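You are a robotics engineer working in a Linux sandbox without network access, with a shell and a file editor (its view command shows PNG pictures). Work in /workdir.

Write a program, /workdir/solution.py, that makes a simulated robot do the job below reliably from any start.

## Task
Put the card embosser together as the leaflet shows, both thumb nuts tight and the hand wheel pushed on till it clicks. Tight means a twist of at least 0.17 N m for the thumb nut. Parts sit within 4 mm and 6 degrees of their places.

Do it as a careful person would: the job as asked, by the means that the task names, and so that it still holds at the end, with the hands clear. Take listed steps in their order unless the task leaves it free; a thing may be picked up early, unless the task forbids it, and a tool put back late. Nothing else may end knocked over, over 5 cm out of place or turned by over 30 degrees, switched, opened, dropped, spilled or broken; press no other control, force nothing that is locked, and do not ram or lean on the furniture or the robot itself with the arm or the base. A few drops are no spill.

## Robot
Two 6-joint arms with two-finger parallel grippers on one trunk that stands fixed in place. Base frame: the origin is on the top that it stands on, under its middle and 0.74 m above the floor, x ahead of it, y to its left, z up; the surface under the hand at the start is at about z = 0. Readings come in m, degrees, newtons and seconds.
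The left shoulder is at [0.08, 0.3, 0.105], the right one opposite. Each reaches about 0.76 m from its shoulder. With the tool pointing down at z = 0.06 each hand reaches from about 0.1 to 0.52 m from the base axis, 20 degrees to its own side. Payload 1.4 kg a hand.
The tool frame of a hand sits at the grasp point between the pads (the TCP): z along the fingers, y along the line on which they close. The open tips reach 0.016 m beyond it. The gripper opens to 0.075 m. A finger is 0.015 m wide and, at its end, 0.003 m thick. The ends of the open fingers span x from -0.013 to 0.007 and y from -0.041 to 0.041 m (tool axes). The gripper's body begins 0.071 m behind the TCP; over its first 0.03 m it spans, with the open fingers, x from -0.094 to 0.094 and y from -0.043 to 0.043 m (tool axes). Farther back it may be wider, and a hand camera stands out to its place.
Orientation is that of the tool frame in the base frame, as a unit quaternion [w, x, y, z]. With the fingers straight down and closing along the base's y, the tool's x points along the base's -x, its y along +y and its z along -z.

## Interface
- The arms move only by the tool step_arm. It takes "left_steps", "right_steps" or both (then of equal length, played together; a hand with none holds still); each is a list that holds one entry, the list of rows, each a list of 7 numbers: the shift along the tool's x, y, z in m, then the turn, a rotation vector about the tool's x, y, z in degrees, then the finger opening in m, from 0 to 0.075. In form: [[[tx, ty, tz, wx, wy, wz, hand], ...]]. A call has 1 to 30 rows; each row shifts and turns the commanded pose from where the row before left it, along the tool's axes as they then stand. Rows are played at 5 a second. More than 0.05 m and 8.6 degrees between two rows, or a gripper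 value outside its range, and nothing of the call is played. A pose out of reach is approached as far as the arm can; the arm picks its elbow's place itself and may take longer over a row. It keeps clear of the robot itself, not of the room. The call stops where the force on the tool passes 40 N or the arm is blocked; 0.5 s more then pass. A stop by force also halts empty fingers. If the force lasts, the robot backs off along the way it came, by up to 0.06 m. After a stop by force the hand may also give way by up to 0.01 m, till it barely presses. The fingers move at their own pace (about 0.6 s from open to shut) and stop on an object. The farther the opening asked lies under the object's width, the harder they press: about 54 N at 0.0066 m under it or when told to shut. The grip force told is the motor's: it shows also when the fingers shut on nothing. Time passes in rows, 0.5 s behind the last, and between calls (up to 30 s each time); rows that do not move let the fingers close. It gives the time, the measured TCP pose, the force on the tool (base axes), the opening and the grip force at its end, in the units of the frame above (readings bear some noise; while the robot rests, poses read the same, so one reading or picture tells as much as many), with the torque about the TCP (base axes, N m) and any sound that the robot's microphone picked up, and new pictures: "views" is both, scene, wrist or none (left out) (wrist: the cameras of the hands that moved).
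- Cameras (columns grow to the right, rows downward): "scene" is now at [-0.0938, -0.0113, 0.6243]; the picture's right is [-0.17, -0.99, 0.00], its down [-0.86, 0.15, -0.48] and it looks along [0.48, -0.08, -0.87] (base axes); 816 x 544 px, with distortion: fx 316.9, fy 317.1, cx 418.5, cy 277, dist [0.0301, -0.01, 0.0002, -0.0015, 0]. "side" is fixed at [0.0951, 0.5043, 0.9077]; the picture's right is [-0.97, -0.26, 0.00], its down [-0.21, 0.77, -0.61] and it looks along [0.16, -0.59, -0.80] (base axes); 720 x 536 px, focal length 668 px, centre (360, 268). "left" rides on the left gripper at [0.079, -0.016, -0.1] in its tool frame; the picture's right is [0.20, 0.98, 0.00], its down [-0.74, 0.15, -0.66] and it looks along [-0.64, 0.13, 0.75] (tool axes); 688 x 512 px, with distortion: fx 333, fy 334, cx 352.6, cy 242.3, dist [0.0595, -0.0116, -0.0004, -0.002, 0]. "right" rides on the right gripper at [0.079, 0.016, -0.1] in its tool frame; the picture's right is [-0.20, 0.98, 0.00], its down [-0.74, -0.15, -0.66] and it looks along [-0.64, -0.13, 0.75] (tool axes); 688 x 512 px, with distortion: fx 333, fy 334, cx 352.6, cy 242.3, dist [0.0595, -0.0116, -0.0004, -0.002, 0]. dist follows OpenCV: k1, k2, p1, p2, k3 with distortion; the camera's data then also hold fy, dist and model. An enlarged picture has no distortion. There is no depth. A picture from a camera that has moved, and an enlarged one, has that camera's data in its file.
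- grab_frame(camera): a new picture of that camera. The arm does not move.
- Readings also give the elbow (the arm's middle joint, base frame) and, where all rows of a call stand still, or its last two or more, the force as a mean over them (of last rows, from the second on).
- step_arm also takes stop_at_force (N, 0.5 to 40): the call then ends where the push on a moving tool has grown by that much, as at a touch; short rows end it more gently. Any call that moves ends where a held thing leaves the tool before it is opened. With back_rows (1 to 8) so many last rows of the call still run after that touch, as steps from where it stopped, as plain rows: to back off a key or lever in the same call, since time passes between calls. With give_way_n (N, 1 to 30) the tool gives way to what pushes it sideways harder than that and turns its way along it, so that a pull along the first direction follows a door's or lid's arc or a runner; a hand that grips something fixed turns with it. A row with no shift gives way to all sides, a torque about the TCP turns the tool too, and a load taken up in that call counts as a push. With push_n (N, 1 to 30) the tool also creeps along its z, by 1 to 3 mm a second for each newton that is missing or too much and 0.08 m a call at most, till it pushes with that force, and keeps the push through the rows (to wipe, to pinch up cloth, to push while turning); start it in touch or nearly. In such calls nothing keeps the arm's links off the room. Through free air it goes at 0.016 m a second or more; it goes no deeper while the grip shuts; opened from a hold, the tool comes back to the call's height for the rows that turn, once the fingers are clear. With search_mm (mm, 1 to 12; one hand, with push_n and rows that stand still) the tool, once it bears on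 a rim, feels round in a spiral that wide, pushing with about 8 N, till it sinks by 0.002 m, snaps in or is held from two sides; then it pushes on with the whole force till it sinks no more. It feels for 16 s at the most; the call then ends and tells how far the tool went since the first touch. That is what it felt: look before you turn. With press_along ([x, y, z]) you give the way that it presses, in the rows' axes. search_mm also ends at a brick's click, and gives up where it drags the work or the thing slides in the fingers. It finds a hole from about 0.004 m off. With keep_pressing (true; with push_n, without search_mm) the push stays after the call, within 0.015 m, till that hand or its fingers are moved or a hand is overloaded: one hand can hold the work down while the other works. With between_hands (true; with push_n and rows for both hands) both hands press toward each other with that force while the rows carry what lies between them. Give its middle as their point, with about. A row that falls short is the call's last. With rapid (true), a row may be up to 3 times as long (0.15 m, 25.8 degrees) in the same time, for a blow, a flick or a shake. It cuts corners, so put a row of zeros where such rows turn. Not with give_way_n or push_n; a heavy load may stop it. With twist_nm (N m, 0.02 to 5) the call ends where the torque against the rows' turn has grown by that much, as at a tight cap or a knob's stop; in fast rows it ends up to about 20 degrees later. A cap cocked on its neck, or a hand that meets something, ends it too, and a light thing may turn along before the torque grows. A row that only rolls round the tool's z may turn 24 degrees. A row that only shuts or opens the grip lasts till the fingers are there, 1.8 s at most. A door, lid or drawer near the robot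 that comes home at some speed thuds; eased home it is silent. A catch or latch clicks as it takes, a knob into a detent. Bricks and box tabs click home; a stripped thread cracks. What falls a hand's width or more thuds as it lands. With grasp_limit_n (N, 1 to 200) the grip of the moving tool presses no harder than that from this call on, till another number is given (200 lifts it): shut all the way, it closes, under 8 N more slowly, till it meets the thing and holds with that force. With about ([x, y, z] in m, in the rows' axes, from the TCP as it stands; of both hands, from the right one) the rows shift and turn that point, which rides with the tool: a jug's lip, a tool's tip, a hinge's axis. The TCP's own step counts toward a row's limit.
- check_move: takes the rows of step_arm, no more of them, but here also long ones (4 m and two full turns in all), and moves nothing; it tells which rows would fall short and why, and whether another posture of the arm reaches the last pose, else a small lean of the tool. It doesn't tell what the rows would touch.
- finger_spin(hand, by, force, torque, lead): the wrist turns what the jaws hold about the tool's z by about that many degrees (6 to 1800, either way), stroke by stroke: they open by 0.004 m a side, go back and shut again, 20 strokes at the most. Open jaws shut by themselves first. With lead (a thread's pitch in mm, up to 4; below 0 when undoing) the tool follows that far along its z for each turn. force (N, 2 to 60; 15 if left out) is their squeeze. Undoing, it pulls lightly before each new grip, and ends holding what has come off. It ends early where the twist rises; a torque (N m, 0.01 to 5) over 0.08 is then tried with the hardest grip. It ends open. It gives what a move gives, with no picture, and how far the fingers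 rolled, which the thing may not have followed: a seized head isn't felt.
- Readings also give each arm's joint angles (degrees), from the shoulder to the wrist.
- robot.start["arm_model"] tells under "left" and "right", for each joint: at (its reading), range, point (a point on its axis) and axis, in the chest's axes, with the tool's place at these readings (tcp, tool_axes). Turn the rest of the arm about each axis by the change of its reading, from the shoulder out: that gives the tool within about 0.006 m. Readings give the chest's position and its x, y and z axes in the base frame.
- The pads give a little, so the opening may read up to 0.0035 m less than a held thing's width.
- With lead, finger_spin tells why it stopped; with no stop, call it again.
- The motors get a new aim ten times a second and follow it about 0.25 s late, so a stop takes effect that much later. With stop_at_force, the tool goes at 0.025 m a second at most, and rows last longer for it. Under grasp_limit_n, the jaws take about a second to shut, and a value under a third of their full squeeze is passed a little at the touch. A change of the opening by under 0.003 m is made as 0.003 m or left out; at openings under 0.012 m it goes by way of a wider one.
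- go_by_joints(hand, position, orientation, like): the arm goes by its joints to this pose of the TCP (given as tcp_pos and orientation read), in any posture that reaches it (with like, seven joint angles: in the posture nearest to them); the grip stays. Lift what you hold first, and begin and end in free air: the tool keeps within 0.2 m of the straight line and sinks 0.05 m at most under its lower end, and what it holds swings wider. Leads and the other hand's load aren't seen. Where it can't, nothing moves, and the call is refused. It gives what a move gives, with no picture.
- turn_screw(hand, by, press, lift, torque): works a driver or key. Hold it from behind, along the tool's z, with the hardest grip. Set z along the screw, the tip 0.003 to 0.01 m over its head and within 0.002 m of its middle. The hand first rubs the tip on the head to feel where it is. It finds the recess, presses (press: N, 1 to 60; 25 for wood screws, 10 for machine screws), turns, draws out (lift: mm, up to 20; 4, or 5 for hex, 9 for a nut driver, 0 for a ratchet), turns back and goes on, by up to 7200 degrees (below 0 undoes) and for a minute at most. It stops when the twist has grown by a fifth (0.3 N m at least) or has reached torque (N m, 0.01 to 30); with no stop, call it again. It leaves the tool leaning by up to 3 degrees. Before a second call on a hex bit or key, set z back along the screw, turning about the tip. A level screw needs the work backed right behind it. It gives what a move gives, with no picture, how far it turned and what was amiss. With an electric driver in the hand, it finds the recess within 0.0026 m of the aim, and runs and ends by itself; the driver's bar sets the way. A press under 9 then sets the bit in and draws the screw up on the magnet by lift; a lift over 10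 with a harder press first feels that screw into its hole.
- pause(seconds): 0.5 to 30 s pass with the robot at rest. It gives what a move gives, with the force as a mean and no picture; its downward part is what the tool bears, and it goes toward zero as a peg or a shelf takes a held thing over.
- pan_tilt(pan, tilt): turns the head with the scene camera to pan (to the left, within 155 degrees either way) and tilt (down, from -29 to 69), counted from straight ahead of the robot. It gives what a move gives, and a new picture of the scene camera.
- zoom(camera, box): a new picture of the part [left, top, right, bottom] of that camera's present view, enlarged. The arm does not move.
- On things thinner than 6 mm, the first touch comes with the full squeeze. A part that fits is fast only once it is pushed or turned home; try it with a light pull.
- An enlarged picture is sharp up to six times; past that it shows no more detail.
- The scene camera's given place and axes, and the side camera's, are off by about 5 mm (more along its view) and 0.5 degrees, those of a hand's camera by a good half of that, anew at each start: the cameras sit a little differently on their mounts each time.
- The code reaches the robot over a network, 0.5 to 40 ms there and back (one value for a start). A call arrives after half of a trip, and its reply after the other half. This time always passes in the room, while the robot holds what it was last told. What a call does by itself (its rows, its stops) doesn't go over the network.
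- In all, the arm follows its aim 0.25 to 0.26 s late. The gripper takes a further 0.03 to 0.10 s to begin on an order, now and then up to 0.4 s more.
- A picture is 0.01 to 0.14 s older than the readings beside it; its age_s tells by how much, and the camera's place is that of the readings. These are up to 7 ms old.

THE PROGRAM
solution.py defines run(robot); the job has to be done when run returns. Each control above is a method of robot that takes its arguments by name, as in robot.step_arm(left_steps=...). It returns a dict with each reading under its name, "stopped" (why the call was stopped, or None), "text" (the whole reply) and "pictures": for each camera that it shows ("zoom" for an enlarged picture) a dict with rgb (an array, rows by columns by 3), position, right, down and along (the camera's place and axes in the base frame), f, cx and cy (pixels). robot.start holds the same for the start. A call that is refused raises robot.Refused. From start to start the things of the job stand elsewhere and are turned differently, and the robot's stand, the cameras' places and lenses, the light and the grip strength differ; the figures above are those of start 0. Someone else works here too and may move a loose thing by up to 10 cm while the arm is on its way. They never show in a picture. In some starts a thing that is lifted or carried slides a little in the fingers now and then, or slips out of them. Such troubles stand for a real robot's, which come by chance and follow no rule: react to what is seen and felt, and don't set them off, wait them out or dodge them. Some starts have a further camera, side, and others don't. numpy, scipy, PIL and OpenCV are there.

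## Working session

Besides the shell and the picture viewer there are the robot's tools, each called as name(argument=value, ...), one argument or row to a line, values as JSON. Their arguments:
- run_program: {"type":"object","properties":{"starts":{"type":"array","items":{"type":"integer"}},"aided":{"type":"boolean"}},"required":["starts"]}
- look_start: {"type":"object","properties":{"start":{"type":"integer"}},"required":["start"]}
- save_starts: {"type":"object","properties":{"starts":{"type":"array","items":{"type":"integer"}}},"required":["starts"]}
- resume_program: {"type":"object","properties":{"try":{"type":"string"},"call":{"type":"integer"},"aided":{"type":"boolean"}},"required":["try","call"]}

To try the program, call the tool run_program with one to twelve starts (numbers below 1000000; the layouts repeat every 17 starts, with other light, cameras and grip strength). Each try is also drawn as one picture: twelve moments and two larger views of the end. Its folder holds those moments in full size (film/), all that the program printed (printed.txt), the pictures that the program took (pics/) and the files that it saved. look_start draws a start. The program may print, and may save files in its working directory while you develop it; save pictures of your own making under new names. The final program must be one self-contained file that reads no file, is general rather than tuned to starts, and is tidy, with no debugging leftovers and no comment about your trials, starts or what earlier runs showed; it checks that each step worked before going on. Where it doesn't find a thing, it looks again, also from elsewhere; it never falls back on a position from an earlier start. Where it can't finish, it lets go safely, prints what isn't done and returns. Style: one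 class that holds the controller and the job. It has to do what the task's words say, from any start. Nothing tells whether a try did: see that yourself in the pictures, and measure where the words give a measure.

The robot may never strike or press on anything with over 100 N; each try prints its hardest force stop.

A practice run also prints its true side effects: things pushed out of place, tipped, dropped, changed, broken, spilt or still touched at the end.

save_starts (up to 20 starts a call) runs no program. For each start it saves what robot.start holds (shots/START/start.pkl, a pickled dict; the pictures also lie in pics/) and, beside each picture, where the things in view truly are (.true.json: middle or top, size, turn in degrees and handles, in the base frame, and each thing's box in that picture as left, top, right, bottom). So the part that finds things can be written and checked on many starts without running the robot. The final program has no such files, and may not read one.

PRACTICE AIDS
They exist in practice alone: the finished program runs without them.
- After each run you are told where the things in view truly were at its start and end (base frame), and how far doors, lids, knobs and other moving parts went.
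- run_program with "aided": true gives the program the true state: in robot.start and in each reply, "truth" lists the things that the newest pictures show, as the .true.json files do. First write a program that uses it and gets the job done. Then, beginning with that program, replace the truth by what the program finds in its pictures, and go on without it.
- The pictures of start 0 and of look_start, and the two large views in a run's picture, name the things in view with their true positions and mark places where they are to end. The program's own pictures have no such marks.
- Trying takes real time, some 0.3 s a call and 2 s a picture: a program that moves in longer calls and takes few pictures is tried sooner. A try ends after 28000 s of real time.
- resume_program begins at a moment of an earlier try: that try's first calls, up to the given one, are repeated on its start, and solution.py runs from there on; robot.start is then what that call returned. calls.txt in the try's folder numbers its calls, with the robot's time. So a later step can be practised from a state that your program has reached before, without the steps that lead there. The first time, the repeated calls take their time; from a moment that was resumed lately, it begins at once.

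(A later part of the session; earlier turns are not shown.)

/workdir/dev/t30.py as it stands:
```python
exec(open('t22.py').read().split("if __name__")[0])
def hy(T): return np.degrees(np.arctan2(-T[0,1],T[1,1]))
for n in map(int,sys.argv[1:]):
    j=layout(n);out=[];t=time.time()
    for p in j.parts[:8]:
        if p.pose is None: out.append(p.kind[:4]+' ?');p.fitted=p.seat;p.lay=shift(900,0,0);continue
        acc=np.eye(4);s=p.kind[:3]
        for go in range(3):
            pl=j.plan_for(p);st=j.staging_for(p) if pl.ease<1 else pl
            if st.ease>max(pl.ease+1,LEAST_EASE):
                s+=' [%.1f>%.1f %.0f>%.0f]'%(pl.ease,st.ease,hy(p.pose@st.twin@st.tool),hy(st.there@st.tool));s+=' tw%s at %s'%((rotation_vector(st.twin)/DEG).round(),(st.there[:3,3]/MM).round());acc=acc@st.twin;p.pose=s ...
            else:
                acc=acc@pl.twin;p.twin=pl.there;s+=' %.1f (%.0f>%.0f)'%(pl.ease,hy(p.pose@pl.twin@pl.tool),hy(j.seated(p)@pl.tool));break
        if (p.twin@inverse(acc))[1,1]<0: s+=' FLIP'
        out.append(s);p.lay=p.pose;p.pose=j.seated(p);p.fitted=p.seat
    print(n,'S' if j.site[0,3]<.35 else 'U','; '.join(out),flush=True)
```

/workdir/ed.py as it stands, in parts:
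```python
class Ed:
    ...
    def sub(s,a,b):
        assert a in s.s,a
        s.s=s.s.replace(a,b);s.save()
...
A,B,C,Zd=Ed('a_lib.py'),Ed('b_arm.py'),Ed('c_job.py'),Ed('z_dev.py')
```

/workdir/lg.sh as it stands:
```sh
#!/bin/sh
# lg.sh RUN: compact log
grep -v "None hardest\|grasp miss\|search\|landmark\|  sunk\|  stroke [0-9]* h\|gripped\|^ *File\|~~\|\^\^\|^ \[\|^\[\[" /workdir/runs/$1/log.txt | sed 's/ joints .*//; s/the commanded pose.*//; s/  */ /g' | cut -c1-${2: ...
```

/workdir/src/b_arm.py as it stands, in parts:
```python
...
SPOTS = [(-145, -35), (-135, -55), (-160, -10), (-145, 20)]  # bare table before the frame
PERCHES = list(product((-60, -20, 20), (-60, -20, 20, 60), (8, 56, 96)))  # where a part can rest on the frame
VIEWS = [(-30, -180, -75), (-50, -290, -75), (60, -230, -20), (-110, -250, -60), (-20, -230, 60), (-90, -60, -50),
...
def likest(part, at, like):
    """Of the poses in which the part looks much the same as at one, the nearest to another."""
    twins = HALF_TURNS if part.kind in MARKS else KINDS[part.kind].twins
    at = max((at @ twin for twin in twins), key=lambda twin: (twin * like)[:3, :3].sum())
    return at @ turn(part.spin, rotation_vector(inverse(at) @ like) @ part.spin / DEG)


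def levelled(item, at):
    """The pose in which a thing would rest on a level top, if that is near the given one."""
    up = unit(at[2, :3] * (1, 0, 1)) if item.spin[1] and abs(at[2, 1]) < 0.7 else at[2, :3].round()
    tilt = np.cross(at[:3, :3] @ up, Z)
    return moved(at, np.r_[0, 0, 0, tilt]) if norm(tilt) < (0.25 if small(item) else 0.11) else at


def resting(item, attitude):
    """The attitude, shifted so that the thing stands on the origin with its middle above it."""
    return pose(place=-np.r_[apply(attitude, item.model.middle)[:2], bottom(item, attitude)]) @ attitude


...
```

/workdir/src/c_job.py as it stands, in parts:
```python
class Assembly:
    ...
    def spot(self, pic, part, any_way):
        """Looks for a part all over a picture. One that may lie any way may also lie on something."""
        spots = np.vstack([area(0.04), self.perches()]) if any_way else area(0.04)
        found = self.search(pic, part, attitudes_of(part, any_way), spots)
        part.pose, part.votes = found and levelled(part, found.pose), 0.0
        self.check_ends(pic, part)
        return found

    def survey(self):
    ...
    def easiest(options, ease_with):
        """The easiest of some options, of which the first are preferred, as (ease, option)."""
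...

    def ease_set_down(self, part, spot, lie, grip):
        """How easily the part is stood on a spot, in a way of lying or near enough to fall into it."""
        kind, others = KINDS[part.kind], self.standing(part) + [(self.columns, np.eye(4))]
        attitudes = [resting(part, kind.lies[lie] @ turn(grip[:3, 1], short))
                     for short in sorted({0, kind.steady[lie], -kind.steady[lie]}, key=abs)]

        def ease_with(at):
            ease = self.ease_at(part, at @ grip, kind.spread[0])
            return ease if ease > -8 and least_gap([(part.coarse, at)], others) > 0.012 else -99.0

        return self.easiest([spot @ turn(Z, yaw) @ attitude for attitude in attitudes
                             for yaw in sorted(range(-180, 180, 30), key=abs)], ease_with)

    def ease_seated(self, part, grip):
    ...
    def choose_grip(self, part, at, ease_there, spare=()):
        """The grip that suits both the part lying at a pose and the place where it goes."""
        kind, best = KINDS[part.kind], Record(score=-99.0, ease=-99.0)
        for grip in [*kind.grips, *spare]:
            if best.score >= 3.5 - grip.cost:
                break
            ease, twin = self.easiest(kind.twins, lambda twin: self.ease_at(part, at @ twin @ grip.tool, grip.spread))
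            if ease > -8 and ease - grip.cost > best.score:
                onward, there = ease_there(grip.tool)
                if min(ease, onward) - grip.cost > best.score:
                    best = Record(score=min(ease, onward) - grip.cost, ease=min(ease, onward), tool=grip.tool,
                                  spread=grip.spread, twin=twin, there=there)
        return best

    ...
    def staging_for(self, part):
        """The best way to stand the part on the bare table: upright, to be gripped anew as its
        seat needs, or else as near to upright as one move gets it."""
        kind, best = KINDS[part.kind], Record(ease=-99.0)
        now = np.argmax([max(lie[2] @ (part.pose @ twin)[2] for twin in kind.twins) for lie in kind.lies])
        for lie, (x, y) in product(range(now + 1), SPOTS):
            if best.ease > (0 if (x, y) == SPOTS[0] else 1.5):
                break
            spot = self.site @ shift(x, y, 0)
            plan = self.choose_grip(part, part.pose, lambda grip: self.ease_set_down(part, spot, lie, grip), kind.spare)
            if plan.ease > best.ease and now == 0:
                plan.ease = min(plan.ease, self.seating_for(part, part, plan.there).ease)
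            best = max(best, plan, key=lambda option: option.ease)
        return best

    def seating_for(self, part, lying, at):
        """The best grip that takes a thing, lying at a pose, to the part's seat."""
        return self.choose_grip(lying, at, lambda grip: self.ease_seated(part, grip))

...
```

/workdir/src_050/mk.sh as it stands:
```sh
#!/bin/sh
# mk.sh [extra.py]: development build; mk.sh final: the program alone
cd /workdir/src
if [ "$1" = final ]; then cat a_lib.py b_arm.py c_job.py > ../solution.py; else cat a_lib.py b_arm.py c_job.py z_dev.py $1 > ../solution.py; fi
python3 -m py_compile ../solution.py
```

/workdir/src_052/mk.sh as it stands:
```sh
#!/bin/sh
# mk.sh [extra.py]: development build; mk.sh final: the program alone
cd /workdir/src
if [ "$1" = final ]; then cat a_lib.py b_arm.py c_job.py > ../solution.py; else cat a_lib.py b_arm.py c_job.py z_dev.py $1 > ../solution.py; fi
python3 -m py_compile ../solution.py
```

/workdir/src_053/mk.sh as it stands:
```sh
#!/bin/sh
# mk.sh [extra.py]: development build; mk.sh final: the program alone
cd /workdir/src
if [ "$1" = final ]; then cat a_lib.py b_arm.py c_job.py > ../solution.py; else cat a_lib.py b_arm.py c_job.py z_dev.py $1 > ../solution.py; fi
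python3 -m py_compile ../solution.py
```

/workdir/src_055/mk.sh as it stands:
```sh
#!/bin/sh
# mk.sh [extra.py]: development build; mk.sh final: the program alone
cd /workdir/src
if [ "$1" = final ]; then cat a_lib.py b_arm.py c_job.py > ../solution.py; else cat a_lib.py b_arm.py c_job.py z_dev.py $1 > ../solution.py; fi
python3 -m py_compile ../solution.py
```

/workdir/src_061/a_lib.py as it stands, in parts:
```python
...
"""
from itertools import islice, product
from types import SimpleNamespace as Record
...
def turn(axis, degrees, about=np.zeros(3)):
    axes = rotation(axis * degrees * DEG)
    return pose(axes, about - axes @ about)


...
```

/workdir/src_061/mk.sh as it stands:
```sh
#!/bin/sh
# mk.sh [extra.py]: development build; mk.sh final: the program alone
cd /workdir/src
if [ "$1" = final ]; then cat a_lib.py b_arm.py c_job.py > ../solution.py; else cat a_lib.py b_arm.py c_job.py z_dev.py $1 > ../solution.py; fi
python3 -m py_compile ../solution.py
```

```bash
cd /workdir && python3 - <<'E'
from ed import *
C.sub('''    def ease_set_down(self, part, spot, lie, grip):
        """How easily the part is stood on a spot, in a way of lying or near enough to fall into it."""
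''','''    def ease_set_down(self, part, spot, lie, grip, twin):
        """How easily the part is stood on a spot, in a way of lying or near enough to fall into it.
        One that is gripped as its half-turned twin had best stay the same way round."""
''')
C.sub('''        attitudes = [resting(part, kind.lies[lie] @ turn(grip[:3, 1], short))
                     for short in sorted({0, kind.steady[lie], -kind.steady[lie]}, key=abs)]
''','''        attitudes = [resting(part, kind.lies[lie] @ turn(grip[:3, 1], short))
                     for short in sorted({0, kind.steady[lie], -kind.steady[lie]}, key=abs)]
        half = 180 if twin[1, 1] < 0 and not part.spin[2] else 0
''')
C.sub('''        return self.easiest([spot @ turn(Z, yaw) @ attitude for attitude in attitudes
                             for yaw in sorted(range(-180, 180, 30), key=abs)], ease_with)
''','''        return self.easiest([spot @ turn(Z, yaw + half) @ attitude for attitude in attitudes for yaw in YAWS], ease_with)
''')
C.sub("onward, there = ease_there(grip.tool)","onward, there = ease_there(grip.tool, twin)")
C.sub("plan = self.choose_grip(part, part.pose, lambda grip: self.ease_set_down(part, spot, lie, grip), kind.spare)",
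      "plan = self.choose_grip(part, part.pose, partial(self.ease_set_down, part, spot, lie), kind.spare)")
C.sub("lambda grip: self.ease_seated(part, grip))","lambda grip, _: self.ease_seated(part, grip))")
C.sub('''        part.pose, part.votes = found and levelled(part, found.pose), 0.0
''','''        part.pose, part.votes = found and levelled(part, found.pose), 0.0
        if found and not part.spin.any():
            part.pose = likest(part, part.pose, self.site)
''')
A.sub("from itertools import","from functools import partial\nfrom itertools import")
B.sub("PERCHES = ","YAWS = (0, 30, 60, -30, 90, 120, -60, 150, -90, 180, -120, -150)  # for a set-down there, the handier ones first\nPERCHES = ")
E
./mk.sh; awk 'length>120{print FILENAME": "FNR": "length}' src/[abc]_*.py; cd dev; (python3 t30.py 0 1 2 3 4 5 6 7 8 > /tmp/a.txt 2>&1 & python3 t30.py 9 10 11 12 13 14 15 16 > /tmp/b.txt 2>&1; wait); cat /tmp/a.txt /tmp/b.txt | sed 's/tw\[0. 0. 0.\] //g; s/at \[[^]]*\] //g; s/fee [^;]*; rub [^;]*; //; s/flu [^;]*; //; s/; bri.*//'; grep -c FLIP /tmp/a.txt /tmp/b.txt
```

```text
src/c_job.py: 361: 143
src/c_job.py: 529: 121
src/c_job.py: 694: 139
src/c_job.py: 838: 143
src/c_job.py: 885: 161
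src/c_job.py: 969: 211
src/c_job.py: 1058: 138
0 U bea 3.6 (-8>-0); bea 3.1 (-8>-0); pre 1.4 (-8>-0); pre [-6.9>2.2 -8>60] 2.2 (60>-0)
1 U bea 3.6 (1>-0); bea 3.1 (1>-0); pre [-0.2>2.6 1>-0] 2.6 (-0>-0); pre [-7.0>2.2 1>60] 2.2 (60>-0)
2 S bea [0.9>3.4 7>-0] 3.6 (-0>-0); bea [-0.5>2.4 7>60] 2.4 (60>-0); pre [-6.9>2.6 -83>-30] tw[  0.   0. 180.] 2.6 (60>-0); pre [-0.5>2.2 7>120] 2.2 (120>-0)
3 U bea 3.6 (10>-0); bea 3.1 (10>-0); pre 2.6 (10>-0); pre [-12.0>2.2 10>60] 2.2 (60>-0)
4 U bea 3.6 (12>-0); bea 3.1 (12>-0); pre 2.6 (12>-0); pre [-1.9>2.2 12>-0] 2.2 (-0>-0)
5 S bea [0.5>3.6 -2>-0] 3.6 (-0>-0); bea [-4.2>1.9 -2>-0] 1.9 (-0>-0); pre [-9.9>2.6 88>90] 2.6 (-0>-0); pre [-0.5>2.2 -2>90] 2.2 (90>-0)
6 U bea 3.6 (-5>-0); bea 3.1 (-5>-0); pre 1.0 (-5>-0); pre [-5.2>2.2 -5>-0] 2.2 (-0>-0)
7 U bea 3.6 (10>-0); bear ?; pre 2.6 (10>-0); pre [-5.8>2.2 10>-0] 2.2 (-0>-0)
8 U bea 3.6 (9>-0); bea 3.1 (9>-0); pre 2.9 (9>-0); pre [-11.6>2.2 9>90] 2.2 (90>-0)
9 U bea 3.6 (-0>-0); bea 3.1 (-0>-0); pre [-1.3>2.6 -0>60] 2.6 (60>-0); pre [-6.8>2.2 -0>60] 2.2 (60>-0)
10 U bea 3.6 (13>-0); bea 3.1 (13>-0); pre 2.6 (13>-0); pre [-1.9>2.2 13>-0] 2.2 (-0>-0)
11 U bea 3.6 (-9>-0); bea [-1.0>3.1 -9>-0] 3.1 (-0>-0); pre [-5.7>2.6 -9>90] 2.6 (90>-0); pre [-13.2>2.2 81>90] 2.2 (-0>-0)
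12 U bea 3.6 (-2>-0); bea 3.1 (-2>-0); pre 1.9 (-2>-0); pre [-4.3>2.2 -2>-0] 2.2 (-0>-0)
13 S bea 3.6 (1>-0); bea [-3.1>1.9 1>-0] 1.9 (-0>-0); pre 2.6 (1>-0); pre [-2.7>1.8 91>90] 1.8 (-0>-0)
14 S bea 3.9 (1>-0); bea [-0.5>1.9 1>-0] 1.9 (-0>-0); pre [-7.0>2.6 91>90] 2.6 (-0>-0); pre [-0.5>2.2 1>90] 2.2 (90>-0)
15 U bea 3.6 (-1>-0); bear ?; pre 2.6 (-1>-0); pre [-7.0>2.2 -1>60] 2.2 (60>-0)
16 U bea 3.6 (1>-0); bea 3.1 (1>-0); pre 2.6 (1>-0); pre [-3.1>2.2 1>-0] 2.2 (-0>-0)
/tmp/a.txt:0
/tmp/b.txt:0
```

```bash
cd /workdir && python3 - <<'E'
from ed import *
C.sub('''        return self.easiest([spot @ turn(Z, yaw + half) @ attitude for attitude in attitudes for yaw in YAWS], ease_with)
''','''        return self.easiest([spot @ turn(Z, yaw + half) @ attitude for attitude in attitudes
                             for yaw in YAWS], ease_with)
''')
E
./mk.sh final; awk 'length>120{print FNR": "length}' solution.py; ./mk.sh /workdir/dev/x64.py
```

```text
(no output)
```

run_program(
  starts=[204,205,206,207,209,212,213,215,218,219],
  aided=true,
)

```text
start 204: the program ran to its end; ended at 1992 s after 797 calls; force stops 0; side effects: none; picture: runs/062_start204/film.png
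truly, at the start (base frame, m): rubber roller middle [0.409, -0.305, 0.022], turned 172.0 degrees; fluted roller middle [0.47, -0.324, 0.022], turned 172.0 degrees; bearing block middle [0.282, -0.304, 0.016], turned -98.0 degrees; pressure block middle [0.236, -0.297, 0.015], turned -98.0 degrees; bearing block middle [0.276, -0.348, 0.016], turned -98.0 degrees; pressure block middle [0.229, -0.341, 0.015], turned -98.0 degrees; bridge plate middle [0.347, -0.261, 0.018], turned -98.0 degrees; feed table middle [0.263, -0.218, 0.03], turned -98.0 degrees; thumb nut middle [0.271, -0.394, 0.013], turned -98.0 degrees; thumb nut middle [0.222, -0.387, 0.013], turned -98.0 degrees; hand wheel middle [0.329, -0.387, 0.032], turned -8.0 degrees; parts board middle [0.359, -0.303, 0.007], turned -98.0 degrees; tie ribbon middle [0.364, 0.105, 0.001]; leaflet middle [0.634, -0.27, 0.133], turned -90.0 degrees; leaflet middle [0.634, 0.16, 0.133], turned -90.0 degrees; leaflet middle [0.634, 0.59, 0.133], turned -90.0 degrees
truly, at the end (base frame, m): rubber roller middle [0.38, -0.056, 0.046], turned 0.0 degrees; fluted roller middle [0.38, -0.067, 0.078], turned -180.0 degrees; bearing block middle [0.38, -0.125, 0.062], turned -90.0 degrees; pressure block middle [0.38, -0.125, 0.093], turned -90.0 degrees; bearing block middle [0.38, -0.005, 0.062], turned -90.0 degrees; pressure block middle [0.38, -0.005, 0.093], turned -90.0 degrees; bridge plate middle [0.38, -0.065, 0.106], turned -90.0 degrees; feed table middle [0.326, -0.065, 0.038], turned -90.0 degrees; thumb nut middle [0.363, -0.125, 0.117], turned -132.0 degrees; thumb nut middle [0.397, -0.005, 0.117], turned -111.0 degrees; hand wheel middle [0.38, 0.016, 0.046], turned -180.0 degrees; tie ribbon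 middle [0.364, 0.105, 0.001]; leaflet middle [0.634, 0.16, 0.133], turned -90.0 degrees; parts board middle [0.358, -0.303, 0.007], turned -98.0 degrees; leaflet middle [0.634, 0.59, 0.133], turned -90.0 degrees; leaflet middle [0.634, -0.27, 0.133], turned -90.0 degrees
== call 797 t 1992 real 1391 end unfitted []

start 205: the program ran to its end; ended at 1995 s after 851 calls; force stops 0; side effects: none; picture: runs/062_start205/film.png
truly, at the start (base frame, m): rubber roller middle [0.406, -0.261, 0.022], turned -179.0 degrees; fluted roller middle [0.469, -0.27, 0.022], turned -179.0 degrees; bearing block middle [0.281, -0.28, 0.016], turned -89.0 degrees; pressure block middle [0.234, -0.281, 0.015], turned -89.0 degrees; bearing block middle [0.281, -0.325, 0.016], turned -89.0 degrees; pressure block middle [0.234, -0.326, 0.015], turned -89.0 degrees; bridge plate middle [0.338, -0.227, 0.018], turned -89.0 degrees; feed table middle [0.247, -0.199, 0.03], turned -89.0 degrees; thumb nut middle [0.284, -0.371, 0.013], turned -89.0 degrees; thumb nut middle [0.234, -0.372, 0.013], turned -89.0 degrees; hand wheel middle [0.34, -0.355, 0.032], turned 1.0 degrees; parts board middle [0.356, -0.267, 0.007], turned -89.0 degrees; tie ribbon middle [0.364, 0.105, 0.001]; leaflet middle [0.634, -0.27, 0.133], turned -90.0 degrees; leaflet middle [0.634, 0.16, 0.133], turned -90.0 degrees; leaflet middle [0.634, 0.59, 0.133], turned -90.0 degrees
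truly, at the end (base frame, m): rubber roller middle [0.38, -0.056, 0.046], turned 0.0 degrees; fluted roller middle [0.38, -0.067, 0.078], turned -180.0 degrees; bearing block middle [0.38, -0.125, 0.062], turned -90.0 degrees; pressure block middle [0.38, -0.125, 0.093], turned -90.0 degrees; bearing block middle [0.38, -0.005, 0.062], turned -90.0 degrees; pressure block middle [0.38, -0.005, 0.093], turned -90.0 degrees; bridge plate middle [0.38, -0.065, 0.106], turned -91.0 degrees; feed table middle [0.326, -0.065, 0.038], turned -90.0 degrees; thumb nut middle [0.363, -0.125, 0.117], turned -126.0 degrees; thumb nut middle [0.397, -0.005, 0.117], turned 9.0 degrees; hand wheel middle [0.38, 0.016, 0.046], turned -180.0 degrees; tie ribbon middle [0.364, 0.105, 0.001]; leaflet middle [0.634, 0.16, 0.133], turned -90.0 degrees; parts board middle [0.356, -0.267, 0.007], turned -89.0 degrees; leaflet middle [0.634, 0.59, 0.133], turned -90.0 degrees; leaflet middle [0.634, -0.27, 0.133], turned -90.0 degrees
== call 851 t 1995 real 1461 end unfitted []

start 206: the program ran to its end; ended at 2177 s after 882 calls; force stops 0; side effects: none; picture: runs/062_start206/film.png
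truly, at the start (base frame, m): rubber roller middle [0.351, -0.272, 0.022], turned -173.0 degrees; fluted roller middle [0.415, -0.273, 0.022], turned -173.0 degrees; bearing block middle [0.229, -0.305, 0.016], turned -83.0 degrees; pressure block middle [0.182, -0.311, 0.015], turned -83.0 degrees; bearing block middle [0.235, -0.349, 0.016], turned -83.0 degrees; pressure block middle [0.188, -0.355, 0.015], turned -83.0 degrees; bridge plate middle [0.28, -0.246, 0.018], turned -83.0 degrees; feed table middle [0.187, -0.228, 0.03], turned -83.0 degrees; thumb nut middle [0.243, -0.395, 0.013], turned -83.0 degrees; thumb nut middle [0.193, -0.401, 0.013], turned -83.0 degrees; hand wheel middle [0.296, -0.373, 0.032], turned 7.0 degrees; parts board middle [0.303, -0.283, 0.007], turned -83.0 degrees; leaflet middle [0.584, -0.22, 0.133], turned -90.0 degrees; tie ribbon middle [0.314, 0.155, 0.001]; leaflet middle [0.584, 0.21, 0.133], turned -90.0 degrees; leaflet middle [0.584, 0.64, 0.133], turned -90.0 degrees
truly, at the end (base frame, m): rubber roller middle [0.33, -0.006, 0.046], turned 0.0 degrees; fluted roller middle [0.33, -0.014, 0.078], turned -180.0 degrees; bearing block middle [0.33, 0.045, 0.062], turned -90.0 degrees; pressure block middle [0.33, 0.045, 0.093], turned -90.0 degrees; bearing block middle [0.33, -0.075, 0.062], turned -90.0 degrees; pressure block middle [0.33, -0.075, 0.093], turned -90.0 degrees; bridge plate middle [0.331, -0.015, 0.106], turned -90.0 degrees; feed table middle [0.276, -0.015, 0.038], turned 90.0 degrees; thumb nut middle [0.313, -0.075, 0.117], turned 142.0 degrees; thumb nut middle [0.347, 0.045, 0.117], turned 160.0 degrees; hand wheel middle [0.33, 0.066, 0.046], turned 180.0 degrees; tie ribbon middle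 [0.314, 0.155, 0.001]; leaflet middle [0.584, 0.21, 0.133], turned -90.0 degrees; leaflet middle [0.584, 0.64, 0.133], turned -90.0 degrees; leaflet middle [0.584, -0.22, 0.133], turned -90.0 degrees; parts board middle [0.303, -0.283, 0.007], turned -82.0 degrees
== call 882 t 2177 real 1670 end unfitted []

start 207: the program ran to its end; ended at 1997 s after 858 calls; force stops 0; side effects: none; picture: runs/062_start207/film.png
truly, at the start (base frame, m): rubber roller middle [0.395, -0.267, 0.022], turned -170.0 degrees; fluted roller middle [0.459, -0.266, 0.022], turned -170.0 degrees; bearing block middle [0.275, -0.305, 0.016], turned -80.0 degrees; pressure block middle [0.228, -0.313, 0.015], turned -80.0 degrees; bearing block middle [0.282, -0.349, 0.016], turned -80.0 degrees; pressure block middle [0.236, -0.357, 0.015], turned -80.0 degrees; bridge plate middle [0.323, -0.244, 0.018], turned -80.0 degrees; feed table middle [0.229, -0.229, 0.03], turned -80.0 degrees; thumb nut middle [0.292, -0.394, 0.013], turned -80.0 degrees; thumb nut middle [0.243, -0.403, 0.013], turned -80.0 degrees; hand wheel middle [0.345, -0.37, 0.032], turned 10.0 degrees; parts board middle [0.348, -0.28, 0.007], turned -80.0 degrees; tie ribbon middle [0.364, 0.105, 0.001]; leaflet middle [0.634, -0.27, 0.133], turned -90.0 degrees; leaflet middle [0.634, 0.16, 0.133], turned -90.0 degrees; leaflet middle [0.634, 0.59, 0.133], turned -90.0 degrees
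truly, at the end (base frame, m): rubber roller middle [0.38, -0.056, 0.046], turned 0.0 degrees; fluted roller middle [0.38, -0.067, 0.078], turned -180.0 degrees; bearing block middle [0.38, -0.125, 0.062], turned -90.0 degrees; pressure block middle [0.38, -0.005, 0.093], turned -90.0 degrees; bearing block middle [0.38, -0.005, 0.062], turned -90.0 degrees; pressure block middle [0.38, -0.126, 0.093], turned -90.0 degrees; bridge plate middle [0.381, -0.065, 0.106], turned -90.0 degrees; feed table middle [0.326, -0.065, 0.038], turned -90.0 degrees; thumb nut middle [0.397, -0.005, 0.117], turned -129.0 degrees; thumb nut middle [0.363, -0.125, 0.117], turned -111.0 degrees; hand wheel middle [0.38, 0.017, 0.046], turned -180.0 degrees; tie ribbon middle [0.364, 0.105, 0.001]; leaflet middle [0.634, 0.16, 0.133], turned -90.0 degrees; parts board middle [0.348, -0.28, 0.007], turned -80.0 degrees; leaflet middle [0.634, 0.59, 0.133], turned -90.0 degrees; leaflet middle [0.634, -0.27, 0.133], turned -90.0 degrees
== call 858 t 1997 real 1457 end unfitted []

start 209: the program ran to its end; ended at 2096 s after 874 calls; force stops 0; side effects: none; picture: runs/062_start209/film.png
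truly, at the start (base frame, m): rubber roller middle [0.361, -0.277, 0.022], turned 178.0 degrees; fluted roller middle [0.424, -0.288, 0.022], turned 178.0 degrees; bearing block middle [0.236, -0.29, 0.016], turned -92.0 degrees; pressure block middle [0.189, -0.288, 0.015], turned -92.0 degrees; bearing block middle [0.234, -0.335, 0.016], turned -92.0 degrees; pressure block middle [0.188, -0.333, 0.015], turned -92.0 degrees; bridge plate middle [0.295, -0.24, 0.018], turned -92.0 degrees; feed table middle [0.206, -0.207, 0.03], turned -92.0 degrees; thumb nut middle [0.235, -0.381, 0.013], turned -92.0 degrees; thumb nut middle [0.185, -0.379, 0.013], turned -92.0 degrees; hand wheel middle [0.292, -0.368, 0.032], turned -2.0 degrees; parts board middle [0.312, -0.28, 0.007], turned -92.0 degrees; leaflet middle [0.584, -0.22, 0.133], turned -90.0 degrees; tie ribbon middle [0.314, 0.155, 0.001]; leaflet middle [0.584, 0.21, 0.133], turned -90.0 degrees; leaflet middle [0.584, 0.64, 0.133], turned -90.0 degrees
truly, at the end (base frame, m): rubber roller middle [0.33, -0.006, 0.046], turned 0.0 degrees; fluted roller middle [0.33, -0.017, 0.078], turned -180.0 degrees; bearing block middle [0.33, 0.045, 0.062], turned -90.0 degrees; pressure block middle [0.33, 0.045, 0.093], turned -90.0 degrees; bearing block middle [0.33, -0.075, 0.062], turned -90.0 degrees; pressure block middle [0.33, -0.075, 0.093], turned -90.0 degrees; bridge plate middle [0.33, -0.015, 0.106], turned -90.0 degrees; feed table middle [0.276, -0.015, 0.038], turned -90.0 degrees; thumb nut middle [0.313, -0.075, 0.117], turned 158.0 degrees; thumb nut middle [0.347, 0.045, 0.117], turned -35.0 degrees; hand wheel middle [0.33, 0.066, 0.046], turned -180.0 degrees; tie ribbon middle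 [0.314, 0.155, 0.001]; leaflet middle [0.584, 0.21, 0.133], turned -90.0 degrees; leaflet middle [0.584, 0.64, 0.133], turned -90.0 degrees; leaflet middle [0.584, -0.22, 0.133], turned -90.0 degrees; parts board middle [0.312, -0.28, 0.007], turned -92.0 degrees
== call 874 t 2096 real 1525 end unfitted []

start 212: the program ran to its end; ended at 2010 s after 820 calls; force stops 0; side effects: none; picture: runs/062_start212/film.png
truly, at the start (base frame, m): rubber roller middle [0.391, -0.275, 0.022], turned -171.0 degrees; fluted roller middle [0.455, -0.275, 0.022], turned -171.0 degrees; bearing block middle [0.27, -0.311, 0.016], turned -81.0 degrees; pressure block middle [0.223, -0.318, 0.015], turned -81.0 degrees; bearing block middle [0.277, -0.356, 0.016], turned -81.0 degrees; pressure block middle [0.23, -0.363, 0.015], turned -81.0 degrees; bridge plate middle [0.319, -0.251, 0.018], turned -81.0 degrees; feed table middle [0.226, -0.235, 0.03], turned -81.0 degrees; thumb nut middle [0.286, -0.401, 0.013], turned -81.0 degrees; thumb nut middle [0.236, -0.409, 0.013], turned -81.0 degrees; hand wheel middle [0.339, -0.377, 0.032], turned 9.0 degrees; parts board middle [0.343, -0.288, 0.007], turned -81.0 degrees; tie ribbon middle [0.364, 0.105, 0.001]; leaflet middle [0.634, -0.27, 0.133], turned -90.0 degrees; leaflet middle [0.634, 0.16, 0.133], turned -90.0 degrees; leaflet middle [0.634, 0.59, 0.133], turned -90.0 degrees
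truly, at the end (base frame, m): rubber roller middle [0.38, -0.056, 0.046], turned 0.0 degrees; fluted roller middle [0.38, -0.063, 0.078], turned 180.0 degrees; bearing block middle [0.38, -0.125, 0.062], turned -90.0 degrees; pressure block middle [0.38, -0.005, 0.093], turned -90.0 degrees; bearing block middle [0.38, -0.005, 0.062], turned -90.0 degrees; pressure block middle [0.38, -0.125, 0.093], turned -90.0 degrees; bridge plate middle [0.381, -0.065, 0.106], turned -90.0 degrees; feed table middle [0.326, -0.065, 0.038], turned -90.0 degrees; thumb nut middle [0.363, -0.125, 0.117], turned -115.0 degrees; thumb nut middle [0.397, -0.005, 0.117], turned -107.0 degrees; hand wheel middle [0.38, 0.016, 0.046], turned 180.0 degrees; tie ribbon middle [0.364, 0.105, 0.001]; leaflet middle [0.634, 0.16, 0.133], turned -90.0 degrees; parts board middle [0.344, -0.288, 0.007], turned -81.0 degrees; leaflet middle [0.634, 0.59, 0.133], turned -90.0 degrees; leaflet middle [0.634, -0.27, 0.133], turned -90.0 degrees
== call 820 t 2010 real 1436 end unfitted []

start 213: the program ran to its end; ended at 2025 s after 839 calls; force stops 0; side effects: none; picture: runs/062_start213/film.png
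truly, at the start (base frame, m): rubber roller middle [0.404, -0.273, 0.022], turned -180.0 degrees; fluted roller middle [0.467, -0.283, 0.022], turned -180.0 degrees; bearing block middle [0.279, -0.291, 0.016], turned -90.0 degrees; pressure block middle [0.232, -0.291, 0.015], turned -90.0 degrees; bearing block middle [0.279, -0.336, 0.016], turned -90.0 degrees; pressure block middle [0.232, -0.336, 0.015], turned -90.0 degrees; bridge plate middle [0.337, -0.239, 0.018], turned -90.0 degrees; feed table middle [0.246, -0.209, 0.03], turned -90.0 degrees; thumb nut middle [0.282, -0.382, 0.013], turned -90.0 degrees; thumb nut middle [0.232, -0.382, 0.013], turned -90.0 degrees; hand wheel middle [0.338, -0.367, 0.032], turned 0.0 degrees; parts board middle [0.355, -0.279, 0.007], turned -90.0 degrees; tie ribbon middle [0.364, 0.105, 0.001]; leaflet middle [0.634, -0.27, 0.133], turned -90.0 degrees; leaflet middle [0.634, 0.16, 0.133], turned -90.0 degrees; leaflet middle [0.634, 0.59, 0.133], turned -90.0 degrees
truly, at the end (base frame, m): rubber roller middle [0.38, -0.056, 0.046], turned 0.0 degrees; fluted roller middle [0.38, -0.067, 0.078], turned -180.0 degrees; bearing block middle [0.38, -0.125, 0.062], turned -90.0 degrees; pressure block middle [0.38, -0.005, 0.093], turned -90.0 degrees; bearing block middle [0.38, -0.005, 0.062], turned -90.0 degrees; pressure block middle [0.38, -0.125, 0.093], turned -90.0 degrees; bridge plate middle [0.38, -0.064, 0.106], turned -90.0 degrees; feed table middle [0.326, -0.065, 0.038], turned -90.0 degrees; thumb nut middle [0.363, -0.125, 0.117], turned -121.0 degrees; thumb nut middle [0.397, -0.005, 0.117], turned -166.0 degrees; hand wheel middle [0.38, 0.016, 0.046], turned -180.0 degrees; tie ribbon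 middle [0.364, 0.105, 0.001]; leaflet middle [0.634, 0.16, 0.133], turned -90.0 degrees; parts board middle [0.354, -0.279, 0.007], turned -90.0 degrees; leaflet middle [0.634, 0.59, 0.133], turned -90.0 degrees; leaflet middle [0.634, -0.27, 0.133], turned -90.0 degrees
== call 839 t 2025 real 1449 end unfitted []

start 215: the program ran to its end; ended at 2298 s after 1039 calls; force stops 0; side effects: none; picture: runs/062_start215/film.png
truly, at the start (base frame, m): rubber roller middle [0.383, -0.305, 0.022], turned 171.0 degrees; fluted roller middle [0.443, -0.325, 0.022], turned 171.0 degrees; bearing block middle [0.257, -0.301, 0.016], turned -99.0 degrees; pressure block middle [0.21, -0.294, 0.015], turned -99.0 degrees; bearing block middle [0.249, -0.346, 0.016], turned -99.0 degrees; pressure block middle [0.203, -0.338, 0.015], turned -99.0 degrees; bridge plate middle [0.322, -0.26, 0.018], turned -99.0 degrees; feed table middle [0.238, -0.215, 0.03], turned -99.0 degrees; thumb nut middle [0.244, -0.391, 0.013], turned -99.0 degrees; thumb nut middle [0.194, -0.383, 0.013], turned -99.0 degrees; hand wheel middle [0.301, -0.386, 0.032], turned -9.0 degrees; parts board middle [0.333, -0.302, 0.007], turned -99.0 degrees; tie ribbon middle [0.364, 0.105, 0.001]; leaflet middle [0.634, -0.27, 0.133], turned -90.0 degrees; leaflet middle [0.634, 0.16, 0.133], turned -90.0 degrees; leaflet middle [0.634, 0.59, 0.133], turned -90.0 degrees
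truly, at the end (base frame, m): rubber roller middle [0.38, -0.056, 0.046], turned 0.0 degrees; fluted roller middle [0.38, -0.066, 0.078], turned 180.0 degrees; bearing block middle [0.38, -0.125, 0.062], turned -90.0 degrees; pressure block middle [0.38, -0.125, 0.093], turned -90.0 degrees; bearing block middle [0.38, -0.005, 0.062], turned -90.0 degrees; pressure block middle [0.38, -0.005, 0.093], turned -90.0 degrees; bridge plate middle [0.38, -0.064, 0.106], turned -91.0 degrees; feed table middle [0.326, -0.065, 0.038], turned -90.0 degrees; thumb nut middle [0.363, -0.125, 0.117], turned -135.0 degrees; thumb nut middle [0.397, -0.005, 0.117], turned 14.0 degrees; hand wheel middle [0.38, 0.016, 0.046], turned -180.0 degrees; tie ribbon middle [0.364, 0.105, 0.001]; leaflet middle [0.634, 0.16, 0.133], turned -90.0 degrees; parts board middle [0.333, -0.304, 0.007], turned -99.0 degrees; leaflet middle [0.634, 0.59, 0.133], turned -90.0 degrees; leaflet middle [0.634, -0.27, 0.133], turned -90.0 degrees
== call 1039 t 2298 real 1733 end unfitted []

start 218: the program ran to its end; ended at 2264 s after 938 calls; force stops 0; side effects: none; picture: runs/062_start218/film.png
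truly, at the start (base frame, m): rubber roller middle [0.37, -0.283, 0.022], turned -179.0 degrees; fluted roller middle [0.433, -0.291, 0.022], turned -179.0 degrees; bearing block middle [0.245, -0.303, 0.016], turned -89.0 degrees; pressure block middle [0.198, -0.304, 0.015], turned -89.0 degrees; bearing block middle [0.246, -0.348, 0.016], turned -89.0 degrees; pressure block middle [0.199, -0.349, 0.015], turned -89.0 degrees; bridge plate middle [0.302, -0.249, 0.018], turned -89.0 degrees; feed table middle [0.211, -0.222, 0.03], turned -89.0 degrees; thumb nut middle [0.249, -0.394, 0.013], turned -89.0 degrees; thumb nut middle [0.199, -0.395, 0.013], turned -89.0 degrees; hand wheel middle [0.305, -0.377, 0.032], turned 1.0 degrees; parts board middle [0.321, -0.289, 0.007], turned -89.0 degrees; leaflet middle [0.584, -0.22, 0.133], turned -90.0 degrees; tie ribbon middle [0.314, 0.155, 0.001]; leaflet middle [0.584, 0.21, 0.133], turned -90.0 degrees; leaflet middle [0.584, 0.64, 0.133], turned -90.0 degrees
truly, at the end (base frame, m): rubber roller middle [0.33, -0.006, 0.046], turned 0.0 degrees; fluted roller middle [0.33, -0.017, 0.078], turned 180.0 degrees; bearing block middle [0.33, 0.045, 0.062], turned -90.0 degrees; pressure block middle [0.33, 0.045, 0.093], turned -90.0 degrees; bearing block middle [0.33, -0.075, 0.062], turned -90.0 degrees; pressure block middle [0.33, -0.075, 0.093], turned -90.0 degrees; bridge plate middle [0.33, -0.014, 0.106], turned -90.0 degrees; feed table middle [0.276, -0.016, 0.038], turned -90.0 degrees; thumb nut middle [0.313, -0.075, 0.117], turned 161.0 degrees; thumb nut middle [0.347, 0.045, 0.117], turned -158.0 degrees; hand wheel middle [0.33, 0.066, 0.046], turned -180.0 degrees; tie ribbon middle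 [0.314, 0.155, 0.001]; leaflet middle [0.584, 0.21, 0.133], turned -90.0 degrees; leaflet middle [0.584, 0.64, 0.133], turned -90.0 degrees; leaflet middle [0.584, -0.22, 0.133], turned -90.0 degrees; parts board middle [0.322, -0.289, 0.007], turned -88.0 degrees
== call 938 t 2264 real 1706 end unfitted []

start 219: the program ran to its end; ended at 2078 s after 858 calls; force stops 0; side effects: none; picture: runs/062_start219/film.png
truly, at the start (base frame, m): rubber roller middle [0.406, -0.321, 0.022], turned 179.0 degrees; fluted roller middle [0.468, -0.331, 0.022], turned 179.0 degrees; bearing block middle [0.28, -0.336, 0.016], turned -91.0 degrees; pressure block middle [0.233, -0.335, 0.015], turned -91.0 degrees; bearing block middle [0.28, -0.381, 0.016], turned -91.0 degrees; pressure block middle [0.233, -0.38, 0.015], turned -91.0 degrees; bridge plate middle [0.339, -0.285, 0.018], turned -91.0 degrees; feed table middle [0.249, -0.254, 0.03], turned -91.0 degrees; thumb nut middle [0.281, -0.427, 0.013], turned -91.0 degrees; thumb nut middle [0.231, -0.426, 0.013], turned -91.0 degrees; hand wheel middle [0.337, -0.413, 0.032], turned -1.0 degrees; parts board middle [0.356, -0.325, 0.007], turned -91.0 degrees; tie ribbon middle [0.364, 0.105, 0.001]; leaflet middle [0.634, -0.27, 0.133], turned -90.0 degrees; leaflet middle [0.634, 0.16, 0.133], turned -90.0 degrees; leaflet middle [0.634, 0.59, 0.133], turned -90.0 degrees
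truly, at the end (base frame, m): rubber roller middle [0.38, -0.056, 0.046], turned 180.0 degrees; fluted roller middle [0.38, -0.063, 0.078], turned 180.0 degrees; bearing block middle [0.38, -0.125, 0.062], turned -90.0 degrees; pressure block middle [0.38, -0.005, 0.093], turned -90.0 degrees; bearing block middle [0.38, -0.005, 0.062], turned -90.0 degrees; pressure block middle [0.38, -0.125, 0.093], turned -90.0 degrees; bridge plate middle [0.38, -0.064, 0.106], turned -90.0 degrees; feed table middle [0.327, -0.066, 0.038], turned -90.0 degrees; thumb nut middle [0.397, -0.005, 0.117], turned 120.0 degrees; thumb nut middle [0.363, -0.125, 0.117], turned 118.0 degrees; hand wheel middle [0.38, 0.016, 0.046], turned 180.0 degrees; tie ribbon middle [0.364, 0.105, 0.001]; leaflet middle [0.634, 0.16, 0.133], turned -90.0 degrees; leaflet middle [0.634, 0.59, 0.133], turned -90.0 degrees; parts board middle [0.353, -0.325, 0.007], turned -91.0 degrees; leaflet middle [0.634, -0.27, 0.133], turned -90.0 degrees
== call 858 t 2078 real 1559 end unfitted []
```

```bash
cd /workdir; cp -r src src_062; for d in runs/062_start*; do echo "--- $d"; grep -i "trouble\|crack\|thud\|left the tool" $d/log.txt | cut -c1-130; grep TIGHT $d/log.txt | awk '{print "  free",$3,"last:",$(NF-3),$(NF-2),$(NF-1),$NF, "n",NF-3}'; done; ./lg.sh 062_start206 150 | sed -n 1,30p
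```

```text
--- runs/062_start204
  free 0.05 last: 0.38/1 0.37/2 0.45/2 0.50/3 n 17
  free 0.04 last: 0.42/1 0.48/2 0.53/2 0.56/3 n 7
--- runs/062_start205
  free 0.05 last: 0.45/2 0.50/2 0.56/2 0.57/3 n 14
  free 0.03 last: 0.54/2 0.60/2 0.58/2 0.55/3 n 37
--- runs/062_start206
  free 0.04 last: 0.38/1 0.46/2 0.52/2 0.54/3 n 8
  free 0.06 last: 0.65/2 0.64/2 0.55/2 0.55/3 n 38
--- runs/062_start207
  free 0.05 last: 0.28/2 0.29/2 0.24/2 0.25/3 n 11
  free 0.05 last: 0.30/2 0.29/2 0.28/2 0.20/2 n 43
--- runs/062_start209
  ! 659 step_arm stopped in row 24 (right hand): the held thing left the tool; the commanded pose is now the measured one stopped 
  free 0.04 last: 0.28/2 0.32/2 0.35/2 0.42/3 n 25
  free 0.06 last: 0.40/1 0.43/2 0.50/2 0.51/3 n 12
--- runs/062_start212
Trouble: the fingers don't get to the thumb nut.
  free 0.05 last: 0.29/2 0.32/2 0.41/2 0.43/3 n 7
  free 0.06 last: 0.12/1 0.15/2 0.15/2 0.14/3 n 31
--- runs/062_start213
  free 0.03 last: 0.47/1 0.51/2 0.58/2 0.59/3 n 8
  free 0.06 last: 0.62/2 0.69/2 0.72/2 0.74/3 n 30
--- runs/062_start215
Trouble: the thumb nut won't go in.
  free 0.04 last: 0.42/2 0.46/2 0.49/2 0.52/3 n 24
  free 0.04 last: 0.57/2 0.58/2 0.55/2 0.48/3 n 37
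--- runs/062_start218
  ! 476 step_arm stopped in row 5 (right hand): the held thing left the tool; the commanded pose is now the measured one stopped i
Trouble: the thumb nut has left the fingers.
  free 0.04 last: 0.37/2 0.34/2 0.39/2 0.50/3 n 23
  free 0.06 last: 0.20/2 0.26/2 0.32/2 0.31/3 n 24
--- runs/062_start219
  free 0.05 last: 0.43/1 0.49/2 0.46/2 0.53/3 n 19
  free 0.06 last: 0.45/2 0.45/2 0.48/2 0.56/3 n 29
 moored [ 0.03 -0.01 -0.02 -0.01 0.03 -0.01]
offset [ 0. 0.3 -0.42 -1.32 2.05 0.75] mount [ 3.6 -3. 0.3] [-0. -0. 0.] frame [339.5 -17.7 0.1] [ 0. 0. -0.1]
 votes 0.18
 votes 0.34
== call 19 t 53 real 141 feed table
 plan feed table ease 3.0 [-0. -1.2 53.1] [ 7.9 -7.9 89.8] [ 194.5 -230.8 2.8] [-0. 0. 7.3]
 line up 35 height 2.3 off [-1.3 0.51 -0.45]
 line up 37 height 5.8 off [-0.6 0.7 -0.23]
 seen in 7.4
 down -0.1 [1.2, 0.8, -0.1]
 seen down -0.3
 placed 45 ('0.82 0.91', '[-0.3 -0.2 -0.3] [-0.1 -0.1 -0.1]')
== call 47 t 118 real 198 rubber roller
 plan rubber roller ease 3.9 [-0. -2.6 7.2] [ 15.7 -15.7 89. ] [ 361.2 -285.7 17.3] [-0. 0. 6.8]
 votes 0.39
 votes 0.68
 votes 0.92
 line up 63 height 1.0 off [ 0.73 -2.12 -0.11]
 line up 65 height 3.7 off [ 0.58 -1.8 -0.22]
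 line up 67 height 4.3 off [ 0.12 -0.1 -0.18]
 seen in 6.6
 down 1.3 [0.0, 0.4, -0.7]
 seen down 0.5
 placed 76 ('0.96 0.55', '[ 0.6 -1.8 -0. ] [1.3 0. 0.3]')
 votes 1.21
== call 76 t 193 real 252 bearing block
 plan bearing block ease 1.5 [-1. 0. 26.7] [ 0. -5. 0.] [ 242.4 -353.3 3.2] [-0. 0. 5.3]
 line up 91 height 4.1 off [ 0.41 -1.18 -0.12]
 line up 93 height 8.1 off [ 0.51 0.65 -0.24]
 line up 95 height 3.6 off [-0.21 -0.12 -0.1 ]
```

```bash
cd /workdir && for s in 212 207 218; do echo "--- $s"; grep "TIGHT\|YAW" runs/062_start$s/log.txt | cut -c1-420; done; grep -n "" runs/062_start206/log.txt | sed -n 1,45p | grep -v "search" | cut -c1-160 | head -30; grep "search.*feed" runs/062_start206/log.txt; ls runs/062_start206 | grep "^o0[0-4]" | tr '\n' ' '
```

```text
--- 212
  YAW 32 turned 42 True -97.0
  YAW 32 turned 10 True -101.0
  YAW 45 turned 118 False -111.0
  YAW 45 turned 118 False -112.0
  YAW 32 turned 28 True -69.0
  YAW 32 turned 8 True -77.0
  YAW 45 turned 117 False -104.0
  YAW 45 turned 118 False -104.0
  TIGHT free 0.05 0.06/0 0.11/1 0.08/2 0.29/2 0.32/2 0.41/2 0.43/3
  TIGHT free 0.06 0.18/0 0.30/0 0.46/0 0.51/0 0.47/0 0.51/0 0.47/1 0.47/1 0.43/1 0.38/1 0.36/1 0.39/1 0.35/1 0.36/1 0.29/1 0.23/1 0.24/1 0.23/1 0.22/1 0.22/1 0.17/1 0.14/1 0.14/1 0.09/1 0.11/1 0.03/1 0.05/1 0.12/1 0.15/2 0.15/2 0.14/3
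--- 207
  YAW 32 turned 44 True -97.0
  YAW 32 turned 12 True -101.0
  YAW 45 turned 118 False -107.0
  YAW 45 turned 118 False -108.0
  YAW 32 turned 39 True -81.0
  YAW 32 turned 12 True -87.0
  YAW 45 turned 118 False -127.0
  YAW 45 turned 118 False -127.0
  TIGHT free 0.05 0.11/0 0.14/0 0.26/0 0.39/1 0.35/1 0.39/2 0.24/2 0.28/2 0.29/2 0.24/2 0.25/3
  TIGHT free 0.05 0.12/0 0.23/0 0.24/0 0.27/0 0.29/0 0.20/0 0.17/0 0.13/0 0.17/0 0.12/0 0.07/0 0.06/0 0.03/0 -0.01/0 0.03/0 0.06/0 0.13/0 0.17/0 0.24/0 0.27/0 0.35/0 0.42/0 0.46/0 0.52/0 0.55/0 0.54/0 0.57/1 0.65/1 0.59/1 0.52/1 0.54/1 0.54/1 0.47/1 0.48/1 0.42/1 0.43/2 0.40/2 0.35/2 0.32/2 0.30/2 0.29/2 0.28/2 0.20/2
--- 218
  YAW 32 turned 32 True 177.0
  YAW 32 turned 5 True 172.0
  YAW 45 turned 117 False 165.0
  YAW 45 turned 117 False 164.0
  YAW 32 turned 78 True -147.0
  YAW 32 turned 9 True -148.0
  YAW 45 turned 118 False -154.0
  YAW 45 turned 118 False -155.0
  TIGHT free 0.04 0.11/0 0.19/0 0.27/0 0.24/1 0.21/1 0.19/1 0.19/1 0.18/1 0.15/1 0.08/1 0.06/1 -0.01/1 -0.03/1 0.04/1 0.15/1 0.12/1 0.16/1 0.21/1 0.25/1 0.37/2 0.34/2 0.39/2 0.50/3
  TIGHT free 0.06 0.12/0 0.26/0 0.29/0 0.28/0 0.31/1 0.26/1 0.23/1 0.27/1 0.22/1 0.21/1 0.14/2 0.15/2 0.14/2 0.09/2 0.08/2 0.09/2 -0.00/2 0.09/2 0.16/2 0.19/2 0.20/2 0.26/2 0.32/2 0.31/3
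1:  moored [ 0.03 -0.01 -0.02 -0.01  0.03 -0.01]
3:[[ 1.3 -0.2  1.1 -0.2  0.1 -0.2]
4: [ 0.2 -1.   0.1 -0.1  0.  -0.2]
5: [-0.7  0.5 -0.4  0.1  0.2  0.1]
6: [-0.5  0.6 -0.3  0.1 -0.2  0.2]
7: [-0.3  0.1 -0.5 -0.2 -0.1  0.3]]
8:offset [ 0.    0.3  -0.42 -1.32  2.05  0.75] mount [ 3.6 -3.   0.3] [-0. -0.  0.] frame [339.5 -17.7   0.1] [ 0.   0.  -0.1]
10:  votes 0.18
22:  votes 0.34
24:== call 19 t 53 real 141 feed table
25:  plan feed table ease 3.0 [-0.  -1.2 53.1] [ 7.9 -7.9 89.8] [ 194.5 -230.8    2.8] [-0.   0.   7.3]
26:  grasp miss [-1.9 -2.9 -1.1] [ 0.8  0.1 -0.4]
27:  grasp miss [-0.2 -0.2  1.3] [ 0.1 -0.  -0.1]
28:  gripped 0.0428 51.5
29:  line up 35 height 2.3 off [-1.3   0.51 -0.45] joints [ 0.13  0.04  0.23 -0.03  0.    0.15] grip [ 8.4  0.  51.1] [ 121.8 -121.8  -10.7]
30:  line up 37 height 5.8 off [-0.6   0.7  -0.23] joints [ 0.1   0.07 -0.22  0.13  0.09  0.15] grip [ 8.4  0.  51.1] [ 121.8 -121.9  -10.7]
31:  seen in 7.4
32:  down -0.1 [1.2, 0.8, -0.1]
33:  seen down -0.3
34:  placed 45 ('0.82 0.91', '[-0.3 -0.2 -0.3] [-0.1 -0.1 -0.1]')
35:  landmark 47 ('0.79', '[-0.2 -0.2 -0. ] [ 0.   0.  -0.1]') [340.5 -16.9   0.8] [ 0.3 -0.1 -0.3]
36:  landmark 47 ('0.79', '[-0.3 -0.3 -0. ] [ 0.  0. -0.]') [340.6 -16.9   0.6] [ 0.3 -0.1 -0.4]
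37:  landmark 47 ('0.79', '[-0.3 -0.4 -0. ] [0. 0. 0.]') [340.7 -16.9   0.5] [ 0.3 -0.1 -0.4]
38:== call 47 t 118 real 198 rubber roller
39:  plan rubber roller ease 3.9 [-0.  -2.6  7.2] [ 15.7 -15.7  89. ] [ 361.2 -285.7   17.3] [-0.   0.   6.8]
40:  votes 0.39
41:  votes 0.68
42:  grasp miss [ 0.9  2.1 -2.9] [-0.4  0.4  0.2]
43:  votes 0.92
44:  grasp miss [-0.3  0.5  1.2] [-0.3  0.1 -0.1]
   search 17 feed table 3.6s match 0.86 colour 1.00 share 1.00 [ 194.5 -230.8    2.8] [-0.4  0.4  7.3]
o004.jpg o006.jpg o008.jpg o010.jpg o012.jpg o014.jpg o017.jpg o019.jpg o021.jpg o024.jpg o026.jpg o032.jpg o035.jpg o037.jpg o039.jpg o041.jpg o045.jpg o047.jpg 
```

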